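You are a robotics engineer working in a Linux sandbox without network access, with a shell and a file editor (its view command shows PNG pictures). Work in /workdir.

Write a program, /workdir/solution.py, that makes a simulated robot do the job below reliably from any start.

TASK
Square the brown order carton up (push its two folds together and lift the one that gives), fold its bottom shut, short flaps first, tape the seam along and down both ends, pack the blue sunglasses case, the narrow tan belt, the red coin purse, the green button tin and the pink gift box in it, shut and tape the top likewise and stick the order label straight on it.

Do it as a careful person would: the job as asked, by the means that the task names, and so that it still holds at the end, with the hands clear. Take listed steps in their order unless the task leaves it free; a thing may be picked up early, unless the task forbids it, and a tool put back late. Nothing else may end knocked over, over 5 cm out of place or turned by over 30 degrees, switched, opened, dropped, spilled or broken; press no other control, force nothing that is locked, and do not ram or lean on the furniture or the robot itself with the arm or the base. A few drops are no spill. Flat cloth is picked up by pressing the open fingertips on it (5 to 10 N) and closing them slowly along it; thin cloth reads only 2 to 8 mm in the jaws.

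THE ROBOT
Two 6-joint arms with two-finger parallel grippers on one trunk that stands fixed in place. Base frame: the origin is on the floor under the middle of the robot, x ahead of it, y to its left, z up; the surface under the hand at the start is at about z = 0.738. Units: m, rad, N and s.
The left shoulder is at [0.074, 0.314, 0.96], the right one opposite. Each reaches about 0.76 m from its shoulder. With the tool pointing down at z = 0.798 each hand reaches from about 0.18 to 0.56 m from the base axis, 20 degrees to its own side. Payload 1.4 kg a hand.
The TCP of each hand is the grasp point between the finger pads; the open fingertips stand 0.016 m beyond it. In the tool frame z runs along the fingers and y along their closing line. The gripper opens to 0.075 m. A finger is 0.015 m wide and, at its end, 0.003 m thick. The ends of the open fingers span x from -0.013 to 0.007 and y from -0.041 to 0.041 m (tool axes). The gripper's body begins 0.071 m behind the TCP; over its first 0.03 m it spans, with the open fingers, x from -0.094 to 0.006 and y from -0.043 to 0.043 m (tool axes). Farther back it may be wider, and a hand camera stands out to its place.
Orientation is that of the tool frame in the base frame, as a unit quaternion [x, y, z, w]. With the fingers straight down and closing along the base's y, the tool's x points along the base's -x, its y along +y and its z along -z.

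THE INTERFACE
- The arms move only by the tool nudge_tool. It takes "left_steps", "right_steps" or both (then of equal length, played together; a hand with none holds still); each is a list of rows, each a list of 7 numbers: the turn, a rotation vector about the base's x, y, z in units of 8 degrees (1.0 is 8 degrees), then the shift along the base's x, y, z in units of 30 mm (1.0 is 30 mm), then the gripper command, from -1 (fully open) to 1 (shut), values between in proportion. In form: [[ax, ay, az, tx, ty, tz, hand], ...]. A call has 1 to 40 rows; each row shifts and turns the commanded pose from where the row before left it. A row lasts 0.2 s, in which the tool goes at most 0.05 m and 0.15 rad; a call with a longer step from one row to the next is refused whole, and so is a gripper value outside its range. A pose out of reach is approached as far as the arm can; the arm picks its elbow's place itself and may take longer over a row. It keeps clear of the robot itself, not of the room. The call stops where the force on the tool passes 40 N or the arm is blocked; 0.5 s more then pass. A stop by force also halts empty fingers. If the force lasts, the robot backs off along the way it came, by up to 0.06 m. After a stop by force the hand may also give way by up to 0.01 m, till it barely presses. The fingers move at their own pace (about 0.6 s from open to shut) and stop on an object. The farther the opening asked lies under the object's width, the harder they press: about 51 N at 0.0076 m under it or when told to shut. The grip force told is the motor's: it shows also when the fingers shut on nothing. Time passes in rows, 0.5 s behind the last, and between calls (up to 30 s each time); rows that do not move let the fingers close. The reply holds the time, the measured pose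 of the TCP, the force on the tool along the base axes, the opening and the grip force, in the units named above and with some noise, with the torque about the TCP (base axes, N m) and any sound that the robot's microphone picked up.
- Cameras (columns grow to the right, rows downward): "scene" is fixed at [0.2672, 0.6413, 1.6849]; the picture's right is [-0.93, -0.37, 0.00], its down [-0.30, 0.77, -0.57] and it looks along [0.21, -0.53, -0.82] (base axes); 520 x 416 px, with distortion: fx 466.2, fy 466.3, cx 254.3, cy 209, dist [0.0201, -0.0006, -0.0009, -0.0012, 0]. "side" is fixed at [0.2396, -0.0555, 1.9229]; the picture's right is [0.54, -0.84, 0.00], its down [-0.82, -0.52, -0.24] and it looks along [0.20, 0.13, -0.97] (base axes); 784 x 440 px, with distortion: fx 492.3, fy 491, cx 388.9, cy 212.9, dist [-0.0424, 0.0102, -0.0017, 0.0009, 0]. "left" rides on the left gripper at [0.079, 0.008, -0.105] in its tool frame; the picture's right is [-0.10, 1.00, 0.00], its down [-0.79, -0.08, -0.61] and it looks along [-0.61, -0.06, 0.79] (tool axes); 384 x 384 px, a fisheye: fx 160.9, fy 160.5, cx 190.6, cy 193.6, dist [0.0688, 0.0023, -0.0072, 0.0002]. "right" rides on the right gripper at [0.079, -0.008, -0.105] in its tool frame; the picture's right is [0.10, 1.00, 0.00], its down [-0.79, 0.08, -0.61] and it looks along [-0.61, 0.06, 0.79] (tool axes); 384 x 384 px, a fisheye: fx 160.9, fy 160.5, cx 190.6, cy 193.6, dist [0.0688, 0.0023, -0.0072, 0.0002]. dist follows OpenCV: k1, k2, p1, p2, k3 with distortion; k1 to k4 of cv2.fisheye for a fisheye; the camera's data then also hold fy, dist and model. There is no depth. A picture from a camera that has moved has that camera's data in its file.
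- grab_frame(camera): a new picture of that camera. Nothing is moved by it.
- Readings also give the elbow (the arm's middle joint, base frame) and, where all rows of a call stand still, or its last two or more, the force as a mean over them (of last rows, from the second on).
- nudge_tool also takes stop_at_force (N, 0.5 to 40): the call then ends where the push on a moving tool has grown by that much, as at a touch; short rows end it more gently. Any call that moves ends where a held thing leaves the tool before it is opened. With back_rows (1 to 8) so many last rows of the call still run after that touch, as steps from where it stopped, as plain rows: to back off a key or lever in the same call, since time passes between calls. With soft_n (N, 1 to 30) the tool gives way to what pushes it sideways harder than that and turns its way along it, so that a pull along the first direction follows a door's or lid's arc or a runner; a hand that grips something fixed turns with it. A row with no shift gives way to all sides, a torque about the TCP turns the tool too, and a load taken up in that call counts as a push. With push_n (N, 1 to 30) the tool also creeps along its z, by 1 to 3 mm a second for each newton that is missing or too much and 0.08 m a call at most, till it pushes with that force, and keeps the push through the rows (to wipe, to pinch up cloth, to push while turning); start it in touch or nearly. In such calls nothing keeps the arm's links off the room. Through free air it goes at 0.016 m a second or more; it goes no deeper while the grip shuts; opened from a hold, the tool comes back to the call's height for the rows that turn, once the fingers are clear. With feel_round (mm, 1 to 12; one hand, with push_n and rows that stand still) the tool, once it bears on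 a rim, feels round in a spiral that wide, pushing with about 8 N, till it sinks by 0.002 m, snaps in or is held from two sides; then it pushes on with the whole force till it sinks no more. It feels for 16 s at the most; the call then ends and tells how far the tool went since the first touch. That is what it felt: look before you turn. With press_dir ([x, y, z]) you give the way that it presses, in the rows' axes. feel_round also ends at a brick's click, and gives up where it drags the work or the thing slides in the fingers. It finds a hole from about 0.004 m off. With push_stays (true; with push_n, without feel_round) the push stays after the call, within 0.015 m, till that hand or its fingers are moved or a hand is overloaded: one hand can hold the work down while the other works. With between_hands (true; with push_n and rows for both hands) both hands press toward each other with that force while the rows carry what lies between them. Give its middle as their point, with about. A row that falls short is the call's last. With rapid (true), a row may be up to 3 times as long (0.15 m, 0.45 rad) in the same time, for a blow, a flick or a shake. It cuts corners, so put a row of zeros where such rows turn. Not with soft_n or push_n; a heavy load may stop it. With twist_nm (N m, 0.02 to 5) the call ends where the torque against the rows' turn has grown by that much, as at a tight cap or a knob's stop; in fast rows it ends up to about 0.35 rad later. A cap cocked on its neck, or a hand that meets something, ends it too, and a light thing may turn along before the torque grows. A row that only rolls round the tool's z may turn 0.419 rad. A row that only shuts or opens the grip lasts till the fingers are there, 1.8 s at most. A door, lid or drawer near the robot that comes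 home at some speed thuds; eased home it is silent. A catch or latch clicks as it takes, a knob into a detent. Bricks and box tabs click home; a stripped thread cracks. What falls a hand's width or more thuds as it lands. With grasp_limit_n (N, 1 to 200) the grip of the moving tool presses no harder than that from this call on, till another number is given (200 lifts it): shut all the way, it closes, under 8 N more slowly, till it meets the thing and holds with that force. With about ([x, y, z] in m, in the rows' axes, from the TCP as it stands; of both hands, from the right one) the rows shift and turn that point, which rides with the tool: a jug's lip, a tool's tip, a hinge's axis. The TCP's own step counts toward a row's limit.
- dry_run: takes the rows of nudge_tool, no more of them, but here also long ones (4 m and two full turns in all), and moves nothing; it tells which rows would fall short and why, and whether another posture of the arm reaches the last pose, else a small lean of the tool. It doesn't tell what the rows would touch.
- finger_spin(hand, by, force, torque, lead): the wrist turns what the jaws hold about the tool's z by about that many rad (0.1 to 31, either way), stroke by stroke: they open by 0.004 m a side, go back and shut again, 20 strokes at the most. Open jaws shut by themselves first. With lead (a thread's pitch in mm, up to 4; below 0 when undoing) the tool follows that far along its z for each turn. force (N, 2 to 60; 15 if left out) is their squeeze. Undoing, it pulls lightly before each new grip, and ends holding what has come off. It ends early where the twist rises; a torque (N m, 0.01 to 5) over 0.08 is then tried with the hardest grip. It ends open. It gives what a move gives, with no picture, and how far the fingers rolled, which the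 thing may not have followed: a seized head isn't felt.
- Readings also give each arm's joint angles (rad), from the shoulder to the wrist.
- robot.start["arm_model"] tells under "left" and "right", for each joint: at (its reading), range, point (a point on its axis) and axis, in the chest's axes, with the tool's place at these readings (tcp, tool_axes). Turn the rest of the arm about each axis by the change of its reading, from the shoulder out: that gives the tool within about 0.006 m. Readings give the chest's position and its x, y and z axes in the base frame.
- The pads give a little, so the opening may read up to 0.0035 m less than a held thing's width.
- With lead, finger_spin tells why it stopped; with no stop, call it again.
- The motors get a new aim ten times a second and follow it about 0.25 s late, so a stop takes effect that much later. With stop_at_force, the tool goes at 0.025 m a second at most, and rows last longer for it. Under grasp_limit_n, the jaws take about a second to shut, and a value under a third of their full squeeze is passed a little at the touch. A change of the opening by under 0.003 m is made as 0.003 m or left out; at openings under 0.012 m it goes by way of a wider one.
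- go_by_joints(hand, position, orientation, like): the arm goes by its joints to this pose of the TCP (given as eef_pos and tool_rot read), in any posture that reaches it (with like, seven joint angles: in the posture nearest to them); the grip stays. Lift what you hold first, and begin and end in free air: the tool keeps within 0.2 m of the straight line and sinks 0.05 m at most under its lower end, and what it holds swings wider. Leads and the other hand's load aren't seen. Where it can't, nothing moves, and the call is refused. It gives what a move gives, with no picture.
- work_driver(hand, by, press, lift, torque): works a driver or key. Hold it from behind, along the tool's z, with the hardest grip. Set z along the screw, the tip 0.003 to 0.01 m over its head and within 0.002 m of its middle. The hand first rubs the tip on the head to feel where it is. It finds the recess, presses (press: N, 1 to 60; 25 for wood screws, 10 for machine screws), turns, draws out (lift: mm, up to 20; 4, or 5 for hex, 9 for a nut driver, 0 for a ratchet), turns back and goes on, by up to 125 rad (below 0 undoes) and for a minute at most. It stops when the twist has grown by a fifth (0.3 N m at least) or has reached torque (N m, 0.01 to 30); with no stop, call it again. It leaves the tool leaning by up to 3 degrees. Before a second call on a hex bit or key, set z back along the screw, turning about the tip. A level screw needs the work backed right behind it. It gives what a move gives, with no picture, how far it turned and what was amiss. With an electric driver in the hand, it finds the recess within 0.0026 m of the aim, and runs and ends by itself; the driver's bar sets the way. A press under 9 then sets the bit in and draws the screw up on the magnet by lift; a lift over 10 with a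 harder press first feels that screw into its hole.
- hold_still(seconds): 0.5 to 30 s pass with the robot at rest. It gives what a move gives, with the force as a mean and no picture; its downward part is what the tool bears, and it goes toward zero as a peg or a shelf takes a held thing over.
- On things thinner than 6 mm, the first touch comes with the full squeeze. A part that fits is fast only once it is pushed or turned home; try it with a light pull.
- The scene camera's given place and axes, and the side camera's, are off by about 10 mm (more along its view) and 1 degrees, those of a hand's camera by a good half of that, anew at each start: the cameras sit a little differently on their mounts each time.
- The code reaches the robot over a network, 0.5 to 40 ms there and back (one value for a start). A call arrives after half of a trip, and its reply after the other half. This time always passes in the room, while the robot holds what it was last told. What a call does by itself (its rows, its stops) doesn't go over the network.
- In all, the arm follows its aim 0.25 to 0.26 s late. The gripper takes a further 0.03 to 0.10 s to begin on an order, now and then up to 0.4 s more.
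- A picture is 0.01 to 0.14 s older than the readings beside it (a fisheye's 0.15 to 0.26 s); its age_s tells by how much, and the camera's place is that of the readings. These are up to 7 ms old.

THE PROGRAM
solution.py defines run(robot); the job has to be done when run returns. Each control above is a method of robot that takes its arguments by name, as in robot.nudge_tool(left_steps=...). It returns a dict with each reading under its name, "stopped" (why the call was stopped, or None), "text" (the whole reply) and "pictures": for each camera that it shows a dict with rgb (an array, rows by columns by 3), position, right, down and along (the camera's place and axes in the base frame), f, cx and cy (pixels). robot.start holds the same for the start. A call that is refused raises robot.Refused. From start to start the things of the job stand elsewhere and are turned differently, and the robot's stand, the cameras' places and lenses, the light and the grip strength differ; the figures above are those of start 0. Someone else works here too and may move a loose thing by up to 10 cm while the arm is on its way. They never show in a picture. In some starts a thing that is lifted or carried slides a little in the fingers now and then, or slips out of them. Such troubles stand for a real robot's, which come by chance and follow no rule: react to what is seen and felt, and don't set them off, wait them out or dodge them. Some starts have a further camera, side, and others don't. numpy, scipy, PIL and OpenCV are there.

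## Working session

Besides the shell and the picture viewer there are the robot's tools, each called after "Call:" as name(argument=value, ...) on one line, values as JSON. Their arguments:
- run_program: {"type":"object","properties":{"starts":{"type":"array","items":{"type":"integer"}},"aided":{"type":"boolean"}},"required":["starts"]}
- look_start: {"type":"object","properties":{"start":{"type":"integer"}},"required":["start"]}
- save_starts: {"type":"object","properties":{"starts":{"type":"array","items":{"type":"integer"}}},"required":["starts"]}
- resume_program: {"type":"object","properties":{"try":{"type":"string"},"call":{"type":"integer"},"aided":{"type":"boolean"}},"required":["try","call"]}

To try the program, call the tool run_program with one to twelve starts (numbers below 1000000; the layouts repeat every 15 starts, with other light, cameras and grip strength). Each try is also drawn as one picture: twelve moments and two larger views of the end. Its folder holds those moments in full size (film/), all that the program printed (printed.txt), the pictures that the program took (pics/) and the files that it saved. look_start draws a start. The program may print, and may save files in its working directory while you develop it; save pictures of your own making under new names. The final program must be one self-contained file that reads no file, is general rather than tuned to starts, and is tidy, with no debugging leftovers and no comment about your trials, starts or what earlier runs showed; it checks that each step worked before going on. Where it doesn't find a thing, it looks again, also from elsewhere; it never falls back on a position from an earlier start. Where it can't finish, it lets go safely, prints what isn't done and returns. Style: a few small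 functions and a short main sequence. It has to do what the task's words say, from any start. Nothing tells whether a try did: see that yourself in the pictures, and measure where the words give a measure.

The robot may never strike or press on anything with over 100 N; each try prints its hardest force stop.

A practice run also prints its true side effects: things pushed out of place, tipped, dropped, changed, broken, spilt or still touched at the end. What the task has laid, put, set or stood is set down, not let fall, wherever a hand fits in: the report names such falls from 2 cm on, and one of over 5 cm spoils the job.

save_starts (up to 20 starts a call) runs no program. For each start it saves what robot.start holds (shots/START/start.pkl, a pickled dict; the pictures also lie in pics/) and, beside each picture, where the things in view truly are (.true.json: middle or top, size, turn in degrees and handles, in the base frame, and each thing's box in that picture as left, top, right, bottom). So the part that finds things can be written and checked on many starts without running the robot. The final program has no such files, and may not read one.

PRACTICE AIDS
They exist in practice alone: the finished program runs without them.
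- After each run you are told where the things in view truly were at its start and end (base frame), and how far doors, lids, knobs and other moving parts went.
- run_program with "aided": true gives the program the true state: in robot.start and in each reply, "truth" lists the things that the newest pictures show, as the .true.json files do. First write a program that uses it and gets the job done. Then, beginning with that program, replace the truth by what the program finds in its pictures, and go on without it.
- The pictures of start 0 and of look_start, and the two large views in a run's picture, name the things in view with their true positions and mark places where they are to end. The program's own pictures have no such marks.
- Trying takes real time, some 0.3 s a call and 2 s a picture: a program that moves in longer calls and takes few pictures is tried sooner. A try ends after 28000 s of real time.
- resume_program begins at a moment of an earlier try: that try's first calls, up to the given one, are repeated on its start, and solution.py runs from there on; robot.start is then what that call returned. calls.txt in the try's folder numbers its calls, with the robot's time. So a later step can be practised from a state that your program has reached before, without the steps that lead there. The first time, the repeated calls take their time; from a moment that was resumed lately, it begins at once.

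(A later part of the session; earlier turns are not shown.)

```bash
cd /workdir && cat src/30_rig.py
```

```text
# ---------------------------------------------------------------- moving the robot

BODY = [(shift(0, 0, 0.86), (0.29, 0.86, 0.09)), (shift(-0.02, 0, 1.3), (0.1, 0.1, 1.0)),
        *[(shift(0.06, y, 0.95), (0.1, 0.1, 0.1)) for y in (-0.3, 0.3)]]
ROOMY = 0.03
WANDER = np.array([0.6, 0.6, 0.6, 1, 1, 1])
# A held thing: the tool's pose in its frame, where the tool took it, and balls that fill it.
Load = collections.namedtuple("Load", "name width grip origin balls")


class Arms:
    """Both arms, moved by true tool poses rather than by what the motors read."""

    def __init__(self, robot):
        self.robot, self.reading = robot, robot.start
        self.sent = {hand: self.motor_pose(hand) for hand in HANDS}
        self.pose = dict(self.sent)
        self.opening = dict.fromkeys(HANDS, WIDE)
        self.offsets = dict.fromkeys(HANDS, np.zeros(6))

    def joints(self, hand):
        return np.delete(self.reading[hand + "_joint angles"], 2)

    def motor_pose(self, hand):
        return frame(self.reading[hand + "_eef_pos"], tool_pose(hand, self.joints(hand))[:3, :3])

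    def felt_pose(self, hand):
        return tool_pose(hand, solve_arm(hand, self.motor_pose(hand))[0] + self.offsets[hand])

    def force(self, hand):
        return np.array(self.reading[hand + "_wrist_force"])

    def gap(self, hand):
        return self.reading[hand + "_finger_gap"]

    def rows(self, hand, poses):
        joints = solve_arm(hand, poses)[0] - self.offsets[hand]
        sent = tool_pose(hand, np.clip(joints, LOW + 0.01, HIGH - 0.01))
        steps = difference(np.vstack([[self.sent[hand]], sent[:-1]]), sent)
        grip = np.full(len(sent), 1 - 2 * self.opening[hand] / WIDE)
        rows = np.column_stack([np.degrees(steps[:, 3:]) / 8, steps[:, :3] / 0.03, grip])
        return rows.tolist(), sent[-1]

    def play(self, paths, **options):
        """Goes through one pose a row."""
        for first in range(0, max(map(len, paths.values())), 40):
            part = {hand: np.array(path[first:first + 40]) for hand, path in paths.items()}
            rows = {hand: self.rows(hand, part[hand]) for hand in part}
            steps = {hand + "_steps": rows[hand][0] for hand in part}
            try:
                self.reading = self.robot.nudge_tool(**steps, **options)
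            except self.robot.Refused as refusal:
                raise Trouble(f"a move was refused: {refusal}") from refusal
            for hand in part:
                self.sent[hand], self.pose[hand] = rows[hand][1], part[hand][-1]
                if "now the measured" in self.reading["text"]:
                    self.sent[hand], self.pose[hand] = self.motor_pose(hand), self.felt_pose(hand)
            if self.reading["stopped"]:
                raise Trouble(f"a move was stopped: {self.reading['stopped']}")

    def move(self, ways, speed=0.15, spin=0.6):
        """Moves the hands in step and in straight lines, each through its pose or poses."""
        ways = {hand: np.vstack([[self.pose[hand]], np.reshape(way, (-1, 4, 4))])
                for hand, way in ways.items()}
        legs = np.array([difference(way[:-1], way[1:]) for way in ways.values()])
        seconds = np.maximum(norm(legs[..., :3]) / speed, norm(legs[..., 3:]) / spin).max(0)
        counts = np.maximum(1, np.ceil(seconds / 0.2 - 0.05)).astype(int)
        self.play({hand: np.vstack([blend(*leg) for leg in zip(way, way[1:], counts)])
                   for hand, way in ways.items()})

    def arcs(self, starts, goals):
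        """The rows that lead from poses to others with all joints turning evenly."""
        ends = {hand: solve_arm(hand, np.array([starts[hand], goals[hand]]))[0] for hand in goals}
        for count in itertools.count(3):
            paths = {hand: tool_pose(hand, np.linspace(*ends[hand], count)) for hand in ends}
            steps = np.array([difference(path[:-1], path[1:]) for path in paths.values()])
            if norm(steps[..., :3]).max() < 0.04 and norm(steps[..., 3:]).max() < 0.13:
                return {hand: path[1:] for hand, path in paths.items()}

    def wait(self, seconds):
        self.reading = self.robot.hold_still(seconds=seconds)

    def grip(self, hand, opening, **options):
        self.opening[hand] = opening
        self.play({hand: [self.pose[hand]] * 2}, **options)


class Rig(Arms):
    """The arms with their cameras, and their ways round the things that these have shown."""

    def __init__(self, robot):
        super().__init__(robot)
        self.things, self.held, self.mounts, self.greens = {}, {}, {}, {}

    def carry(self, hand, name, grip, balls):
        """Notes that a hand has taken a thing; the balls are given in the thing's frame."""
        balls = np.column_stack([apply(inverse(grip), balls[:, :3]), balls[:, 3]])
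        self.held[hand] = Load(name, self.gap(hand), grip, self.pose[hand], balls)

    def release(self, hand, opening):
        del self.held[hand]
        self.grip(hand, opening)

    def balls(self, hand, poses):
        in_hand = hand_balls(self.opening[hand])
        if hand in self.held:
            in_hand = np.vstack([hand_balls(self.gap(hand)), self.held[hand].balls])
        return arm_balls(hand, solve_arm(hand, np.asarray(poses))[0], in_hand)

    def look(self, *hands):
        """Pictures from arms that have come to rest, without the parts that show the robot."""
        self.wait(0.5)
        views = []
        for hand in hands:
            picture = self.robot.grab_frame(camera=hand)["pictures"][hand]
            view = View(hand, picture, self.joints(hand))
            if self.mounts:
                view.mount, view.green = self.mounts[hand], self.greens[hand]
                view.pose = self.felt_pose(hand) @ view.mount
            for arm in HANDS:
                view.cover(*arm_balls(arm, self.joints(arm) + self.offsets[arm], hand_balls(self.gap(arm))))
            views.append(view)
        return views

    def blocks(self, but=()):
        but = [*but, *(load.name for load in self.held.values())]
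        return [block for name, thing in self.things.items() if name not in but
                for block in thing.blocks()]

    def clearance(self, hand, poses, but=(), other=None):
        """The room between an arm at each pose and the robot and all things but some."""
        middles, radii = self.balls(hand, poses)
        room = distances(middles, self.blocks(but))
        room[..., 7:] = np.minimum(room[..., 7:], distances(middles[..., 7:, :], BODY))
        if other is not None:
            others, sizes = self.balls(OTHER[hand], other)
            squares = (dot(middles, middles)[..., None] + dot(others, others)[..., None, :]
                       - 2 * middles @ others.swapaxes(-1, -2))
            room = np.minimum(room, (np.sqrt(abs(squares)) - sizes).min(-1) - 0.015)
        return (room - radii).min(-1)

    def ease(self, hand, poses, but=(), other=None):
        """The clearance, or the room in the joints where that is less."""
        return np.minimum(self.clearance(hand, poses, but, other),
                          0.12 * solve_arm(hand, np.asarray(poses))[1])

    def route(self, hand, goal):
        """Poses that lead through free air to the goal, or None."""
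        def room(joints):
            return self.clearance(hand, tool_pose(hand, joints), other=self.pose[OTHER[hand]])

        def free(first, last):
            path = np.linspace(first, last, 24)
            allowed = room(ends) - 0.003 + 0.04 * norm(path[..., None, :] - ends)
            return (room(path) > np.minimum(0.025, allowed.min(-1))).all(0)

        if self.ease(hand, goal, other=self.pose[OTHER[hand]]) < 0:
            return None
        start, end = ends = solve_arm(hand, np.array([self.pose[hand], goal]))[0]
        if free(start, end):
            return [goal]
        for spread in (0.25, 0.5, 0.8, 1.2):
            stops = np.linspace(start, end, 80) + spread * RANDOM.normal(size=(80, 6)) * WANDER
            stops = np.clip(stops, LOW + 0.15, HIGH - 0.15)
            stops = stops[(abs(solve_arm(hand, tool_pose(hand, stops))[0] - stops) < 1e-3).all(1)
                          & (solve_arm(hand, tool_pose(hand, stops))[1] > 0.1)]
            ways = itertools.product([start], stops[free(start, stops)], stops[free(stops, end)], [end])
            for way in sorted(ways, key=lambda way: norm(np.diff(way, axis=0) / WANDER).sum())[:60]:
                if free(way[1], way[2]):
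                    return tool_pose(hand, way[1:])
        return None

    def go(self, hand, goals):
        """Brings a hand through free air to the first of the poses that it finds a way to."""
        for goal in np.reshape(goals, (-1, 4, 4))[:4]:
            stops = self.route(hand, goal)
            if stops is not None:
                legs = [self.arcs({hand: a}, {hand: b})[hand]
                        for a, b in zip([self.pose[hand], *stops], stops)]
                self.play({hand: np.vstack(legs)})
                return
        raise Trouble(f"the {hand} hand finds no free way")

    def go_near(self, hand, poses, costs):
        """Brings a hand to the cheapest of the poses that has room round it."""
        lack = np.maximum(0, ROOMY - self.ease(hand, poses, other=self.pose[OTHER[hand]]))
        turned = norm(solve_arm(hand, poses)[0] - solve_arm(hand, self.pose[hand])[0])
        self.go(hand, poses[np.argsort(costs + 0.02 * turned + 30 * lack)])

    def park(self, hand):
        rest = pointing((0.3, 0.45 * SIDE[hand], 1.08), (0.7, 0, -1), Y)
        poses = vary(rest[None], np.array([0.1, 0.1, 0.1, 0.5, 0.5, 0.5, 0]), 300)
        self.go_near(hand, poses, effort(rest, poses))

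    def reach(self, goals):
        """Brings hands to poses in free air, one after the other, each making way if need be."""
        for hand, goal in goals.items():
            other = OTHER[hand]
            wanted = min(ROOMY, self.clearance(hand, goal, other=goals.get(other)) - 0.002)
            if self.clearance(hand, goal, other=self.pose[other]) < wanted:
                self.park(other)
            self.go(hand, goal)

    def aim(self, hand, target, offset):
        """Brings a hand's camera to about that offset from a point, looking at it."""
        spots = target + offset + RANDOM.normal(size=(1500, 3)) * np.linspace(0, 0.15, 1500)[:, None]
        along = unit(target - spots) + RANDOM.uniform(-0.12, 0.12, spots.shape)
        poses = pointing(spots, along, RANDOM.normal(size=spots.shape)) @ turn(Y, 12)
        self.go_near(hand, poses @ frame(-place(self.mounts[hand])), norm(spots - target - offset))
```

```bash
cd /workdir && cat src/10_geometry.py src/20_camera.py
```

```text
"""Sets up the order carton, packs it, tapes it and labels it, with two arms and their cameras.

Poses are 4 x 4 matrices in the base frame. Lengths are in metres; angles that are written out
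are in degrees, joint angles in radians.
"""
import collections
import contextlib
import functools
import itertools

import cv2
import numpy as np
from scipy import ndimage, sparse
from scipy.spatial import ConvexHull
from scipy.spatial.transform import Rotation

LEFT, RIGHT = HANDS = ("left", "right")
SIDE, OTHER = {LEFT: 1.0, RIGHT: -1.0}, {LEFT: RIGHT, RIGHT: LEFT}
X, Y, Z = np.eye(3)
RANDOM = np.random.default_rng(0)


class Trouble(Exception):
    """A step has not worked."""


class Defeat(Exception):
    """A step has not worked in several attempts."""


# ---------------------------------------------------------------- poses

def dot(a, b):
    return (a * b).sum(-1)


def norm(v):
    return np.linalg.norm(v, axis=-1)


def unit(v):
    v = np.asarray(v, float)
    return v / (norm(v)[..., None] + 1e-12)


def frame(origin, axes=np.eye(3)):
    pose = np.zeros(np.broadcast_shapes(np.shape(origin)[:-1], np.shape(axes)[:-2]) + (4, 4))
    pose[..., :3, :3], pose[..., :3, 3], pose[..., 3, 3] = axes, origin, 1
    return pose


def shift(x=0.0, y=0.0, z=0.0):
    return frame(np.stack(np.broadcast_arrays(x, y, z), -1))


def twist(vector):
    """The pose that is shifted by the first three numbers and turned by the last three."""
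    return frame(vector[..., :3], Rotation.from_rotvec(vector[..., 3:]).as_matrix())


def turn(axis, degrees):
    cross, angle = np.cross(np.eye(3), unit(axis)), np.radians(degrees)[..., None, None]
    return frame(0 * X, np.eye(3) + np.sin(angle) * cross + (1 - np.cos(angle)) * (cross @ cross))


def pointing(origin, along, across):
    """The pose whose z runs along `along` and whose y lies nearest to `across`."""
    z = unit(along)
    x = unit(np.cross(across, z))
    return frame(origin, np.stack([x, np.cross(z, x), z], -1))


def inverse(pose):
    return np.linalg.inv(pose)


def place(pose):
    return pose[..., :3, 3]


def heading(pose):
    return np.degrees(np.arctan2(pose[1, 0], pose[0, 0]))


def apply(pose, points):
    origin = place(pose) if pose.ndim == 2 else place(pose)[..., None, :]
    return np.asarray(points, float) @ pose[..., :3, :3].swapaxes(-1, -2) + origin


def difference(start, end):
    """The shift and the rotation vector, in base axes, that lead from one pose to another."""
    spin = Rotation.from_matrix(end[..., :3, :3] @ start[..., :3, :3].swapaxes(-1, -2))
    return np.concatenate([place(end) - place(start), spin.as_rotvec()], -1)


def effort(start, end):
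    """How far apart poses are, a radian counting as 0.15 m."""
    step = difference(start, end)
    return norm(step[..., :3]) + 0.15 * norm(step[..., 3:])


def blend(start, end, count):
    """So many even steps from one pose to another."""
    steps = twist(difference(start, end) * np.arange(1, count + 1)[:, None] / count)
    return frame(place(start) + place(steps), steps[:, :3, :3] @ start[:3, :3])


def search(cost, usual, spread, rounds=500):
    """The values within a spread of the usual ones that cost least; straying costs a little."""
    best, least = np.zeros(len(usual)), cost(*usual)
    for scale in np.geomspace(1, 0.03, rounds):
        trial = np.clip(best + scale * RANDOM.normal(size=len(best)), -1, 1)
        price = cost(*(usual + trial * spread)) + 0.002 * trial @ trial
        if price < least:
            best, least = trial, price
    return usual + best * spread


# ---------------------------------------------------------------- the arm

LOW = np.array([-2.583, -1.536, 0.035, -1.536, 0.035, -2.059])
HIGH = np.array([3.019, 2.059, 3.054, 1.536, 3.107, 2.059])
UPPER_ARM, FOREARM, ELBOW_KINK, WRIST, HAND, CRANK = 0.264, 0.2522, 0.2402, 0.0739, 0.1663, 0.044
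STIFFNESS = np.array([295.0, 270.0, 270.0, 15.5, 13.0, 10.5])
WIDE = 0.075
FINGERTIP = shift(-0.003, 0, 0.016)


def arm_base(hand):
    return np.array([0.06, 0.3 * SIDE[hand], 0.96])


def arm_plane(bearing):
    outward = np.stack([np.cos(bearing), np.sin(bearing), 0 * bearing], -1)
    return outward, np.cross(Z, outward)


def mix(angle, first, second):
    return np.cos(angle)[..., None] * first + np.sin(angle)[..., None] * second


def arm_links(hand, joints):
    """The places of shoulder, elbow, both wrist joints and the wrist motor; the tool's pose."""
    q, side = np.moveaxis(np.asarray(joints, float), -1, 0), SIDE[hand]
    outward, normal = arm_plane(-side * q[0])
    pitch = q[1] + q[2] + q[3]
    shoulder = arm_base(hand) + 0.02 * outward
    elbow = shoulder + UPPER_ARM * mix(q[1], Z, outward)
    bend = elbow + FOREARM * mix(q[1] + q[2] - ELBOW_KINK, Z, outward)
    wrist = bend + WRIST * mix(pitch, Z, outward)
    z = mix(side * (q[4] - np.pi / 2), mix(pitch, Z, outward), normal)
    unrolled = mix(pitch, outward, -Z)
    x = mix(-side * q[5], unrolled, np.cross(z, unrolled))
    tool = frame(wrist + HAND * z + CRANK * x, np.stack([x, np.cross(z, x), z], -1))
    return shoulder, elbow, bend, wrist, wrist - 0.05 * unrolled, tool


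def tool_pose(hand, joints):
    return arm_links(hand, joints)[-1]


def solve_arm(hand, pose):
    """The joint angles for tool poses, and the room to the nearest limit (below 0: too far)."""
    side, x, z = SIDE[hand], pose[..., :3, 0], pose[..., :3, 2]
    wrist = place(pose) - HAND * z - CRANK * x - arm_base(hand)
    bearing = np.arctan2(wrist[..., 1], wrist[..., 0])
    outward, normal = arm_plane(bearing)
    pitch = (np.arctan2(dot(z, outward), z[..., 2]) + 0.5) % (2 * np.pi) - 0.5
    far = dot(wrist, outward) - 0.02 - WRIST * np.sin(pitch)
    high = wrist[..., 2] - WRIST * np.cos(pitch)
    stretch = (far ** 2 + high ** 2 - UPPER_ARM ** 2 - FOREARM ** 2) / (2 * UPPER_ARM * FOREARM)
    bend = np.arccos(np.clip(stretch, -1, 1))
    lean = np.arctan2(far, high) - np.arctan2(FOREARM * np.sin(bend),
                                              UPPER_ARM + FOREARM * np.cos(bend))
    unrolled = mix(pitch, outward, -Z)
    roll = np.arctan2(dot(x, np.cross(z, unrolled)), dot(x, unrolled))
    swing = np.arcsin(np.clip(dot(z, normal), -1, 1))
    joints = np.stack([-side * bearing, lean, bend + ELBOW_KINK, pitch - lean - bend - ELBOW_KINK,
                       np.pi / 2 + side * swing, -side * roll], -1)
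    room = np.minimum(joints - LOW, HIGH - joints).min(-1)
    return joints, np.minimum(room, 2 * (0.98 - stretch))


def joint_rates(hand, joints, point=FINGERTIP):
    """How a frame that rides on the tool shifts and turns with each joint."""
    return difference(tool_pose(hand, joints) @ point,
                      tool_pose(hand, joints + 1e-5 * np.eye(6)) @ point) / 1e-5


def bearing_on(hand, pose, force, point=FINGERTIP):
    """The pose to ask for, so that the soft arm stands at `pose` and pushes with `force`."""
    joints = solve_arm(hand, pose)[0]
    give = joint_rates(hand, joints, point)[:, :3] @ force / STIFFNESS
    return tool_pose(hand, joints + give) @ inverse(tool_pose(hand, joints)) @ pose


def beads(start, end, count):
    """Balls (x, y, z, radius) in a line."""
    return np.linspace(start, end, count)


def hand_balls(gap):
    """Balls that fill a hand, in its tool frame."""
    finger = np.vstack([beads((0.004, 0.002, 0.013, 0.003), (-0.006, 0.012, -0.05, 0.013), 6),
                        beads((-0.01, 0.002, 0.013, 0.003), (-0.06, 0.012, -0.05, 0.013), 6)])
    finger[:, 1] += gap / 2
    rails = [beads((x, -0.032, -0.083, 0.013), (x, 0.032, -0.083, 0.013), 4)
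             for x in (-0.082, -0.006)]
    return np.vstack([finger, finger * [1, -1, 1, 1], *rails,
                      beads((-CRANK, 0, -0.1, 0.033), (-CRANK, 0, -0.16, 0.033), 3),
                      beads((0, 0, -0.14, 0.012), (0.06, 0, -0.13, 0.012), 4),
                      [(0.086, 0, -0.118, 0.026)]])


def arm_balls(hand, joints, in_hand):
    """The middles and radii of balls that fill an arm; `in_hand` are those on its tool."""
    *links, tool = arm_links(hand, joints)
    stations = np.r_[np.linspace(0.25, 2, 10), 3, 4]
    weights = np.array([np.interp(stations, range(5), row) for row in np.eye(5)]).T
    middles = np.concatenate([weights @ np.stack(links, -2), apply(tool, in_hand[:, :3])], -2)
    return middles, np.r_[weights @ [0.045, 0.065, 0.043, 0.036, 0.04], in_hand[:, 3]]


# ---------------------------------------------------------------- the hand cameras

TIP_CORNERS = np.array([[0.007, -0.0387, 0.014], [0.007, 0.0387, 0.014]])
JOINT_PLAY = np.radians([0.3, 0.3, 0.3, 0.35, 0.4, 0.5])


class View:
    """A picture of a hand's fisheye camera, with the best known pose of that camera."""

    def __init__(self, hand, picture, joints):
        self.hand, self.joints, self.rgb = hand, joints, picture["rgb"]
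        self.focal = np.array([picture["f"], picture["fy"]])
        self.centre = np.array([picture["cx"], picture["cy"]])
        self.angles = np.linspace(0, 1.6, 400)
        self.radii = self.angles * np.polyval([*picture["dist"][::-1], 1], self.angles ** 2)
        self.pose = pointing(picture["position"], picture["along"], picture["down"])
        self.mount = inverse(tool_pose(hand, joints)) @ self.pose
        half = len(self.rgb) // 2
        self.clear = cv2.circle(np.zeros(self.rgb.shape[:2], np.uint8), (half, half), half - 7, 1, -1)

    @property
    def tool(self):
        return self.pose @ inverse(self.mount)

    def pixels(self, points):
        local = apply(inverse(self.pose), points)
        angle = np.arctan2(norm(local[..., :2]), local[..., 2])
        radius = np.interp(angle, self.angles, self.radii)
        return unit(local[..., :2]) * radius[..., None] * self.focal + self.centre

    def bearings(self, pixels):
        """The unit rays through pixels, in the camera's axes."""
        flat = (pixels - self.centre) / self.focal
        angle = np.interp(norm(flat), self.radii, self.angles)[..., None]
        return np.concatenate([unit(flat) * np.sin(angle), np.cos(angle)], -1)

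    def cover(self, middles, radii):
        """Leaves out the pixels that balls may hide."""
        offsets = middles - place(self.pose)
        sizes = self.focal[0] * np.arcsin(np.minimum(1, (radii + 0.004) / norm(offsets)))
        ahead = offsets @ self.pose[:3, 2] > 0.02
        for spot, size in zip(self.pixels(middles[ahead]), sizes[ahead]):
            cv2.circle(self.clear, spot.round().astype(int).tolist(), int(1.2 * size), 0, -1)

    def find_features(self):
        grey = cv2.cvtColor(self.rgb, cv2.COLOR_RGB2GRAY)
        finder = cv2.SIFT_create(1200, contrastThreshold=0.015)
        spots, looks = finder.detectAndCompute(grey, self.clear)
        if len(spots) < 2:
            self.rays, self.looks = np.tile(Z, (2, 1)), np.zeros((2, 128), np.float32)
            return
        self.rays = self.bearings(np.array([spot.pt for spot in spots]) - 0.25)
        self.looks = np.sqrt(looks / looks.sum(1, keepdims=True))


def match_features(views):
    """For every feature that a pair of views shares: both view numbers and both rays."""
    found = []
    for view in views:
        view.find_features()
    for i, j in itertools.combinations(range(len(views)), 2):
        if norm(place(views[i].pose) - place(views[j].pose)) < 0.04:
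            continue
        alike = views[i].looks @ views[j].looks.T
        best = alike.argmax(1)
        second, first = np.partition(alike, -2, axis=1)[:, -2:].T
        good = (1 - first < 0.6 * (1 - second)) & (alike.argmax(0)[best] == np.arange(len(best)))
        found.append((np.full(good.sum(), i), np.full(good.sum(), j),
                      views[i].rays[good], views[j].rays[best[good]]))
    return [np.concatenate(column) for column in zip(*found)]


def ray_misses(poses, matches):
    """By what angle each matched pair of rays fails to meet, and its slopes over both poses."""
    i, j, ray_i, ray_j = matches
    a, b = dot(poses[i, :3, :3], ray_i[:, None]), dot(poses[j, :3, :3], ray_j[:, None])
    base = place(poses)[j] - place(poses)[i]
    off_a, off_b = (base - ray * dot(ray, base)[:, None] for ray in (a, b))
    scale = np.hypot(norm(off_a), norm(off_b))[:, None]
    miss = dot(base, np.cross(a, b) / scale)
    moved = np.cross(a, b) - miss[:, None] * (off_a + off_b) / scale
    slopes = np.hstack([-moved, np.cross(a, np.cross(b, base)),
                        moved, np.cross(b, np.cross(base, a))]) / scale
    columns = np.hstack([6 * k[:, None] + np.arange(6) for k in (i, j)])
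    return miss, sparse.csr_matrix((slopes.ravel(), columns.ravel(), 12 * np.arange(len(i) + 1)),
                                   shape=(len(i), 6 * len(poses)))


def adjust(poses_of, spread, matches, coarsest):
    """The likeliest values (of the given spread) whose camera poses make matched rays meet."""
    values, nudges = np.zeros(len(spread)), 1e-5 * np.eye(len(spread))
    for tolerance in [*np.geomspace(coarsest, 0.002, 10), *[0.002] * 6]:
        poses = poses_of(values)
        miss, slopes = ray_misses(poses, matches)
        weight = 1 / (1 + (miss / tolerance) ** 2) / (2 * tolerance)
        slopes = sparse.diags(weight) @ slopes
        chain = np.array([difference(poses, poses_of(values + d)).ravel() for d in nudges]) / 1e-5
        values -= np.linalg.solve(chain @ (slopes.T @ slopes) @ chain.T + np.diag(spread ** -2),
                                  chain @ (slopes.T @ (miss * weight)) + values / spread ** 2)
    return values, int((abs(miss) < 0.004).sum())


def find_mount(views):
    """Where the camera sits on the hand, from the open fingertips that all its pictures share."""
    view, zoom = views[0], 4
    grey = np.percentile([cv2.cvtColor(v.rgb, cv2.COLOR_RGB2GRAY) for v in views], 60, axis=0)
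    grey = cv2.resize(grey, None, fx=zoom, fy=zoom, interpolation=cv2.INTER_CUBIC)
    tips = []
    for u, v in (view.pixels(apply(view.tool, TIP_CORNERS)) * zoom).astype(int) - 110:
        patch = grey[v:v + 260, u:u + 220]
        dark = patch < (np.percentile(patch, 2) + np.percentile(patch, 60)) / 2
        blobs, _ = ndimage.label(dark)
        rows, columns = np.nonzero(blobs == np.bincount(blobs[dark]).argmax())
        tips.append([u + columns[rows < rows.min() + 6].mean(), v + rows.min() - 0.5])
    rays = view.bearings((np.array(tips) + 0.5) / zoom - 0.5) @ view.mount[:3, :3].T
    rays /= np.hypot(rays[:, 0], rays[:, 2])[:, None]
    seen = rays * np.ptp(TIP_CORNERS[:, 1]) / np.ptp(rays[:, 1])
    return frame((TIP_CORNERS - seen).mean(0), view.mount[:3, :3])


def calibrate(views):
    """Puts the views in their true poses; returns each arm's joint offsets and camera mount."""
    own = {hand: [v for v in views if v.hand == hand] for hand in HANDS}
    views = own[LEFT] + own[RIGHT]
    seat = {hand: find_mount(own[hand]) for hand in HANDS}
    pivot = frame(TIP_CORNERS.mean(0))

    def unpack(values):
        for hand, rows in zip(HANDS, values.reshape(2, -1, 6)):
            mount = pivot @ twist(rows[1]) @ inverse(pivot) @ seat[hand]
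            joints = np.array([v.joints for v in own[hand]]) + rows[0] + rows[2:]
            yield rows[0], mount, tool_pose(hand, joints) @ mount

    spread = np.tile(np.r_[[0.03] * 6, [0.0005] * 3, [0.008] * 3,
                           np.tile(JOINT_PLAY, len(own[LEFT]))], 2)
    matches = match_features(views)
    values, support = adjust(lambda v: np.vstack([poses for _, _, poses in unpack(v)]),
                             spread, matches, 0.06)
    if support < 500:
        raise Trouble("the cameras see too little to find their true places")
    offsets, mounts = {}, {}
    for hand, (offsets[hand], mounts[hand], poses) in zip(HANDS, unpack(values)):
        for view, view.pose in zip(own[hand], poses):
            view.mount = mounts[hand]
    return offsets, mounts
```

```bash
cd /workdir && cat src/25_things.py src/40_find.py src/45_grasp.py
```

```text
# ---------------------------------------------------------------- what things look like

# Hue (degrees), saturation and brightness, each from and to, once the table has its usual green.
COLOURS = {"table": (85, 175, 0.09, 0.35, 0.15, 1), "card": (15, 72, 0.2, 1, 0.1, 1),
           "white": (0, 360, 0, 0.12, 0.52, 1), "paper": (0, 360, 0, 0.1, 0.74, 1),
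           "grey": (0, 360, 0, 0.17, 0.15, 0.72), "scarlet": (340, 378, 0.53, 1, 0.1, 1),
           "red": (340, 378, 0.3, 1, 0.12, 1), "amber": (18, 62, 0.45, 1, 0.15, 1),
           "tan": (10, 45, 0.33, 1, 0.15, 1), "green": (80, 160, 0.25, 1, 0.12, 1),
           "blue": (195, 255, 0.22, 1, 0.08, 1), "pink": (280, 374, 0.035, 0.55, 0.2, 1)}
TABLE_GREEN = (0.59, 0.71, 0.61)

LENGTH, WIDTH, WALL, FLAP, CARD, SLIT = 0.24, 0.17, 0.102, 0.085, 0.003, 0.006
TOP, END = shift(z=(WALL + CARD) / 2), LENGTH / 2 + CARD
OPEN, AJAR, SHUT = (0, 0), (90, 54), (90, 90)
TRAY, TRAY_FLOOR, FEEDER_HEIGHT, LABEL = (0.21, 0.28), 0.004, 0.075, np.array([0.114, 0.076])
GUN_HEIGHT, HANDLE_Y = 0.029, -0.015
ROLL, ROLLER, ROLLER_RADIUS = shift(0.04, 0.011), shift(0.143, -0.047), 0.012
# Colour, plan (two sides or a diameter), height and the radius of the edges.
GOODS = {"sunglasses case": ("blue", (0.135, 0.048), 0.034, 0.015),
         "belt": ("tan", (0.056,), 0.028, 0.003), "coin purse": ("red", (0.072, 0.046), 0.024, 0.009),
         "button tin": ("green", (0.051,), 0.023, 0.003),
         "gift box": ("pink", (0.048, 0.048), 0.026, 0.002)}

# Blocks are (pose, size). Marks are (colour, weight, points), a weight below 0 for "not this";
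# marks on edges also have the normals of both faces, and count only where they are the outline.
Shape = collections.namedtuple("Shape", "blocks marks")


class Thing:
    """Something on the table, where it was last seen or put."""

    def __init__(self, shape, pose):
        self.shape, self.pose, self.home = shape, pose, None
        self.views, self.score, self.skew = [], 0.0, 0.0

    def blocks(self):
        return [(self.pose @ pose, size) for pose, size in self.shape.blocks]

    def edges(self):
        return edge_points(self.shape.blocks, 4)


def edge_points(blocks, count):
    return np.vstack([apply(pose, outline(size[:2], -size[2] / 2, size[2] / 2, count=count))
                      for pose, size in blocks])


def distances(points, blocks):
    """How far each point lies outside the nearest of the blocks."""
    nearest = np.ones(points.shape[:-1])
    for pose, size in blocks:
        beyond = abs((points - place(pose)) @ pose[:3, :3]) - np.array(size) / 2
        nearest = np.minimum(nearest, norm(np.maximum(beyond, 0)) + np.minimum(beyond.max(-1), 0))
    return nearest


def outline(plan, *heights, grown=0.0, count=6):
    """Points round a rectangle or a circle at each of the heights."""
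    side = np.column_stack([np.linspace(-1, 1, count, endpoint=False), -np.ones(count)])
    ring = np.vstack([side, -side, side[:, ::-1] * [-1, 1], side[:, ::-1] * [1, -1]])
    ring = (unit(ring) if len(plan) == 1 else ring) * (np.array(plan) / 2 + grown)
    return np.vstack([np.insert(ring, 2, z, axis=1) for z in heights])


def contour_marks(colour, blocks):
    """Marks just within and just beyond the outer edges of blocks."""
    hull = ConvexHull(edge_points(blocks, 1))
    normals, found = hull.equations[:, :3], []
    for (face, corner), neighbour in np.ndenumerate(hull.neighbors):
        if face < neighbour and normals[face] @ normals[neighbour] < 0.95:
            a, b = hull.points[np.delete(hull.simplices[face], corner)]
            found += [(point, normals[face], normals[neighbour])
                      for point in np.linspace(a, b, 2 + int(norm(b - a) / 0.04))[1:-1]
                      if distances(point, blocks) < 0.005]
    points, *faces = np.swapaxes(found, 0, 1)
    return [(colour, weight, points + beyond * unit(sum(faces)), *faces)
            for weight, beyond in ((1, -0.005), (-1, 0.003))]


def flat_shape():
    plan = (WALL + 2 * FLAP, LENGTH + WIDTH)
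    return Shape([(shift(z=CARD), (*plan, 2 * CARD))],
                 [("card", 1, outline(plan, CARD, grown=-0.003, count=10)),
                  ("card", -1, outline(plan, CARD, grown=0.012))])


def carton_shape(lower=OPEN, upper=OPEN):
    """Walls and flaps about the middle, x along the seam; each end's short and long flap angle."""
    short_sides, long_sides = plates = [], []
    for quarter in range(4):
        long = quarter % 2
        across, along = (WIDTH, LENGTH) if long else (LENGTH, WIDTH)
        wall = turn(Z, 90 * quarter) @ shift((across + CARD) / 2) @ turn(Y, -90)
        plates[long].append((wall, (WALL, along + CARD, CARD)))
        for end, angles in ((1, upper), (-1, lower)):
            hinge = shift(end * (WALL / 2 - 0.005 * (not long))) @ turn(Y, -end * angles[long])
            plates[long].append((wall @ hinge @ shift(end * FLAP / 2), (FLAP, along - SLIT, CARD)))
    return Shape(short_sides + long_sides,
                 contour_marks("card", short_sides) + contour_marks("card", long_sides))


def good_shape(colour, plan, height, radius):
    sides = outline(plan, max(radius, 0.4 * height), height - radius, grown=-0.003)
    step = np.arange(len(sides)) % 6
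    return Shape([(shift(z=height / 2), (plan[0], plan[-1], height))],
                 [(colour, 2, sides[(step != 3) & ((step > 0) | (radius < 0.005))]),
                  (colour, -1, outline(plan, 0.6 * height, grown=0.007 + height / 2 - radius))]
                 + (colour == "pink") * [("scarlet", -2, sides)])


def gun_shape():
    """The tape gun on its side, x from the handle to the head."""
    handle = shift(-0.082, HANDLE_Y)
    return Shape([(handle, (0.131, 0.022, 0.03)), (ROLL, (0.1, 0.1, 0.056)),
                  (shift(0.122, -0.025), (0.064, 0.075, 0.056))],
                 [("red", 1, apply(handle, outline((0.131, 0.022), -0.01, 0.01, grown=-0.002))),
                  ("red", 1, apply(ROLL, outline((0.068,), 0.028))),
                  ("amber", 1, apply(ROLL, outline((0.098,), 0.026)))])


def tape_shape():
    """The gun's tape about the roller, as seen from ahead: up to the roll and round its front."""
    path = np.vstack([np.linspace((-0.012, -0.003, 0), (-0.05, 0.065, 0), 8),
                      place(inverse(ROLLER) @ ROLL @ turn(Z, np.arange(-150, -29, 15)) @ shift(0.051))])
    return Shape([], [("amber", weight, np.vstack([path + z * Z, path - z * Z]))
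                      for weight, z in ((1, 0.021), (-1, 0.028))])


def label_shape(pose=np.eye(4)):
    return Shape([(pose, (*LABEL, 0))],
                 [("white", weight, apply(pose, outline(LABEL, 0, grown=-0.003 * weight, count=10)))
                  for weight in (1, -1)])


def feeder_shape():
    """The feeder about its label's middle, x from the label's free end inward."""
    body, plan = shift(0.026), (0.118, 0.12)
    rim = apply(body, outline(plan, 0, grown=-0.007, count=10))
    return Shape([(body @ shift(z=-FEEDER_HEIGHT / 2), (*plan, FEEDER_HEIGHT))],
                 [("paper", 2, outline(LABEL, 0, grown=-0.003, count=10)),
                  ("paper", -1, outline(LABEL, 0, grown=0.003, count=10)),
                  ("grey", 1, rim[rim[:, 0] > -0.025]), ("table", -1, rim)])


def tray_shape(laden=True):
    return Shape([(shift(z=0.006), (*TRAY, 0.012))] + laden * [(shift(z=0.02), (0.18, 0.25, 0.036))],
                 [("table", -1, outline(TRAY, 0.008, grown=-0.003)),
                  ("card", -1, outline(TRAY, 0.008, grown=-0.015)),
                  ("table", 1, outline(TRAY, 0.006, grown=0.012))])


def board_shape():
    """The instruction board about the middle of its foot; it leans back along x."""
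    face, plan = turn(Y, -70) @ shift(0.21), (0.42, 0.42)
    foot = np.linspace((0, -0.2, 0), (0, 0.2, 0), 15)
    beside = outline(plan, 0, grown=0.012, count=14)
    return Shape([(face @ shift(z=-0.04), (0.44, 0.44, 0.08))],
                 [("white", 1, foot + [0.003, 0, 0.008]), ("table", 1, foot - 0.008 * X),
                  ("white", 1, apply(face, outline(plan, 0, grown=-0.006))),
                  ("table", -3, apply(face, outline(plan, 0, grown=-0.03))),
                  ("table", 1, apply(face, beside[abs(beside[:, 0] + 0.14) < 0.06]))])


def table_shape():
    """The table top about the middle of its near edge."""
    edge = np.linspace((0, -0.45, 0), (0, 0.45, 0), 30)
    return Shape([(shift(0.5, 0, -0.2), (1.0, 2.0, 0.4))],
                 [("table", 1, edge + 0.008 * X), ("table", -1, edge - 0.012 * X)])


# ---------------------------------------------------------------- finding things in pictures

def table_colour(views):
    pixels = np.vstack([view.rgb[view.clear > 0][::7] for view in views]).astype(float)
    green = (pixels[:, 1] > 1.05 * pixels[:, [0, 2]].max(1)) & (pixels[:, 1] > 80)
    if green.sum() < 200:
        raise Trouble(f"the {views[0].hand} camera does not show the table")
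    return np.median(pixels[green], 0)


def colour_mask(view, colour):
    balanced = [np.interp(view.rgb[..., c], [0, view.green[c], 255], [0, TABLE_GREEN[c], 1])
                for c in range(3)]
    hsv = cv2.cvtColor(np.dstack(balanced).astype(np.float32), cv2.COLOR_RGB2HSV)
    low, high = COLOURS[colour][::2], COLOURS[colour][1::2]
    hsv[..., 0] = (hsv[..., 0] - low[0]) % 360 + low[0]
    mask = ((hsv >= low) & (hsv <= high)).all(-1).astype(np.float32)
    return cv2.morphologyEx(mask, cv2.MORPH_CLOSE, np.ones((3, 3)))


@functools.lru_cache(120)
def evidence(view, colour, wanted, blur):
    """For each pixel, how much it speaks for (up to 1) or against (down to -1) a mark on it."""
    if blur > 1:
        return cv2.GaussianBlur(evidence(view, colour, wanted, 1), None, blur)
    mask = colour_mask(view, colour)
    wrong = cv2.GaussianBlur(1 - mask if wanted else mask, None, 0.9)
    return (wanted - wrong ** 2) * view.clear


def agreement(views, shape, poses, blur=1):
    """How well the pictures bear out each of the poses: 1 at best."""
    total, seen = 0, 1e-9
    for colour, weight, points, *faces in shape.marks:
        for view in views:
            pixels = view.pixels(apply(poses, points)).astype(np.float32)
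            found = cv2.remap(evidence(view, colour, weight > 0, blur), pixels, None,
                              cv2.INTER_LINEAR)
            in_view = 0.15 + 0.85 * cv2.remap(view.clear, pixels, None, cv2.INTER_NEAREST)
            if faces:
                sight = apply(inverse(poses), place(view.pose)[None]) - points
                counts = dot(sight, faces[0]) * dot(sight, faces[1]) < 0
                found, in_view = found * counts, in_view * counts
            total += abs(weight) * found.mean(-1)
            seen += max(weight, 0) * in_view.mean(-1)
    return total / seen


def vary(poses, spread, count):
    """Poses near the given ones; the spread is that of shift, turn and shear in their own axes."""
    changes = RANDOM.uniform(-1, 1, (count, 7)) * spread
    shear = np.eye(4) + changes[:, 6, None, None] * np.outer((1, 0, 0, 0), (0, 1, 0, 0))
    return poses[np.arange(count) % len(poses)] @ twist(changes[:, :6]) @ shear


def on_table(reach, degrees, height=0.0, shear=0.0):
    """The spread of a thing that stands on a level surface."""
    return np.array([reach, reach, height, 0, 0, np.radians(degrees), shear])


def fit(views, shape, guess, spread, count=1500):
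    """The pose within the spread of a guess that suits the pictures best, and how well.

    Many rivals are refined side by side, and the poorer ones drop out one after the other.
    """
    poses = np.vstack([[guess], vary(guess[None], spread, count)])[:, None]
    step = np.minimum(spread, [0.03, 0.03, 0.02, 0.3, 0.3, 0.3, 0.3])
    for scale in np.geomspace(1, 0.02, 20):
        blur = 6 if scale > 0.6 else 3 if scale > 0.25 else 1
        scores = agreement(views, shape, np.vstack(poses), blur).reshape(poses.shape[:2])
        scores -= (abs(place(inverse(guess) @ poses)) > spread[:3] + 1e-6).any(-1)
        rivals = np.argsort(-scores.max(0))[:int(1 + scale * count ** 0.5)]
        best = poses[scores.argmax(0)[rivals], rivals]
        poses = np.vstack([best, vary(best, scale * step, len(best) * (7 + 50 // len(best)))])
        poses = poses.reshape(-1, *best.shape)
    return best[0], scores.max()


# ---------------------------------------------------------------- looking over the table

# The left hand's place, direction and roll; the right hand mirrors it.
SURVEY = [((0.28, 0.52, 0.98), (0.7, 0.1, -1), 0), ((0.43, 0.50, 0.93), (0.9, 0.3, -1), 70),
          ((0.42, 0.38, 0.91), (0.5, -1.0, -1), 20), ((0.30, 0.30, 1.05), (1.0, -1.2, -0.8), -70),
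          ((0.44, 0.28, 0.92), (1.0, 0.0, -1), -80), ((0.40, 0.17, 0.90), (0.4, -0.5, -1), -20),
          ((0.42, 0.15, 1.02), (1.0, -0.5, -0.6), 40), ((0.36, 0.25, 0.98), (0.9, 0.5, -1), 20)]


def survey(rig):
    """Looks over the table from many postures and calibrates arms and cameras on the pictures."""
    views = []
    for spot, along, roll in SURVEY:
        mirror = {hand: np.array([1, SIDE[hand], 1]) for hand in HANDS}
        rig.play(rig.arcs(rig.pose, {hand: pointing(spot * mirror[hand], along * mirror[hand], Y)
                                     @ turn(Z, roll * SIDE[hand]) for hand in HANDS}))
        views += rig.look(*HANDS)
    rig.offsets, rig.mounts = calibrate(views)
    rig.pose = {hand: rig.felt_pose(hand) for hand in HANDS}
    rig.greens = {hand: table_colour([v for v in views if v.hand == hand]) for hand in HANDS}
    for view in views:
        view.green = rig.greens[view.hand]
    return views


def spot(thing, views, spread, least, count=1500):
    """Notes where the pictures show a thing. Tells whether they do."""
    pose, thing.score = fit(views, thing.shape, thing.pose, spread, count)
    if thing.score > least:
        thing.pose = pointing(place(pose), pose[:3, 2], np.cross(pose[:3, 2], pose[:3, 0]))
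        thing.views = views
        thing.skew = np.degrees(np.arctan(pose[:3, 0] @ pose[:3, 1]))
    return thing.score > least


def look_at(rig, pose, outlooks, stray=0.0):
    """A view of a place from each (hand, camera offset)."""
    views = []
    for hand, offset in outlooks:
        rig.aim(hand, place(pose), offset + stray * RANDOM.uniform((0, -1, 0), 1))
        views += rig.look(hand)
    return views


def find(rig, name, outlooks, spread, least):
    """The pose of a thing, which is looked for from the outlooks and from elsewhere till it shows."""
    thing = rig.things[name]
    for stray in (0, 0.06, 0.1):
        if spot(thing, look_at(rig, thing.pose, outlooks, stray), spread * (1 + 8 * stray), least):
            return thing.pose
    raise Trouble(f"the {name} is not to be seen")


def recheck(rig, name, views):
    """Refines a thing's pose with further views, unless they show that it has been moved."""
    thing = rig.things[name]
    here = fit(views, thing.shape, thing.pose, on_table(0.008, 2), 100)[1]
    if here < max(0.35, fit(views, thing.shape, thing.pose, on_table(0.11, 25))[1] - 0.15):
        raise Trouble(f"the {name} is no longer where it was")
    spot(thing, thing.views + views, on_table(0.01, 4, shear=0.1 * (name == "carton")), 0.4, 300)


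def map_table(rig):
    """Finds the flat carton, which gives the table's height, and then all that stands round it."""
    views = survey(rig)

    def add(name, shape, guess, spread):
        rig.things[name] = Thing(shape, guess)
        if not spot(rig.things[name], views, spread, 0.3, 4000):
            hand = LEFT if place(guess)[1] > 0 else RIGHT
            find(rig, name, [(hand, (-0.2, y, 0.4)) for y in (-0.1, 0.1)], spread, 0.4)

    add("carton", flat_shape(), shift(0.45, 0.05, 0.74), on_table(0.25, 60, 0.03))
    top = place(rig.things["carton"].pose)[2]
    add("table", table_shape(), shift(0.25, 0, top), on_table(0.2, 20) * [1, 0, 1, 1, 1, 1, 1])
    add("board", board_shape(), shift(0.75, 0, top), on_table(0.25, 45))
    add("tape gun", gun_shape(), shift(0.5, -0.35, top + GUN_HEIGHT), on_table(0.25, 60))
    add("label feeder", feeder_shape(), shift(0.5, -0.45, top + FEEDER_HEIGHT), on_table(0.25, 60))
    add("tray", tray_shape(), shift(0.5, 0.5, top), on_table(0.25, 90))


# ---------------------------------------------------------------- taking hold of things

BACK = shift(z=-0.08)


def gripping(point, yaw, sway, lean):
    """A tool pose at a point; the hand leans toward its camera and sways toward a finger."""
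    return frame(point) @ turn(Z, yaw) @ turn(X, sway) @ turn(Y, -lean) @ DOWN


def lack(rig, hand, poses, but=(), wanted=0.015):
    """How much room an arm is short of at the tightest of the poses."""
    return max(0, wanted - np.min(rig.ease(hand, poses, but)))


def take(rig, hand, name, grip, width, squeeze=200):
    """Shuts a hand on a thing, unless a last look shows that it has been moved meanwhile."""
    thing, opening = rig.things[name], rig.opening[hand]
    rig.reach({hand: thing.pose @ grip @ BACK})
    recheck(rig, name, rig.look(hand))
    rig.move({hand: thing.pose @ grip @ [shift(z=-0.04), shift()]}, 0.08)
    rig.grip(hand, 0, grasp_limit_n=squeeze)
    if abs(rig.gap(hand) - width) > 0.004 + width / 10 or rig.gap(hand) < width / 4:
        rig.grip(hand, opening)
        raise Trouble(f"the {name} is not in the fingers")


def draw_clear(rig, hand):
    if rig.clearance(hand, rig.pose[hand]) < 0.01:
        poses = frame(RANDOM.uniform(-0.03, 0.03, (300, 3))) @ rig.felt_pose(hand)
        rig.move({hand: poses[rig.ease(hand, poses, other=rig.pose[OTHER[hand]]).argmax()]}, 0.05)


def let_go(rig, but=None):
    """Puts back what the hands hold, notes where they have lost a thing, and draws them clear."""
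    for hand, load in list(rig.held.items()):
        if rig.gap(hand) < load.width - 0.008 or "left the" in (rig.reading["stopped"] or ""):
            thing = rig.things[load.name]
            strayed = place(rig.felt_pose(hand) @ inverse(load.grip) - thing.pose)
            thing.pose = shift(*strayed[:2]) @ thing.pose
            rig.release(hand, 0.02)
    for hand in sorted(HANDS, key=lambda hand: hand in rig.held):
        draw_clear(rig, hand)
        if hand in rig.held and rig.held[hand].name != but:
            rig.reach({hand: shift(z=0.06) @ rig.held[hand].origin})
            rig.move({hand: rig.held[hand].origin}, 0.05)
            rig.release(hand, min(WIDE, rig.gap(hand) + 0.02))
            rig.move({hand: rig.pose[hand] @ BACK})


def insist(rig, step, *details):
    """Does a step, and starts it afresh if it does not work."""
    trouble = None
    for _ in range(4):
        try:
            if trouble:
                print(f"Trying again: {trouble}.")
                let_go(rig, but="label")
            return step(rig, *details)
        except Trouble as latest:
            trouble = latest
    raise Defeat(trouble)
```

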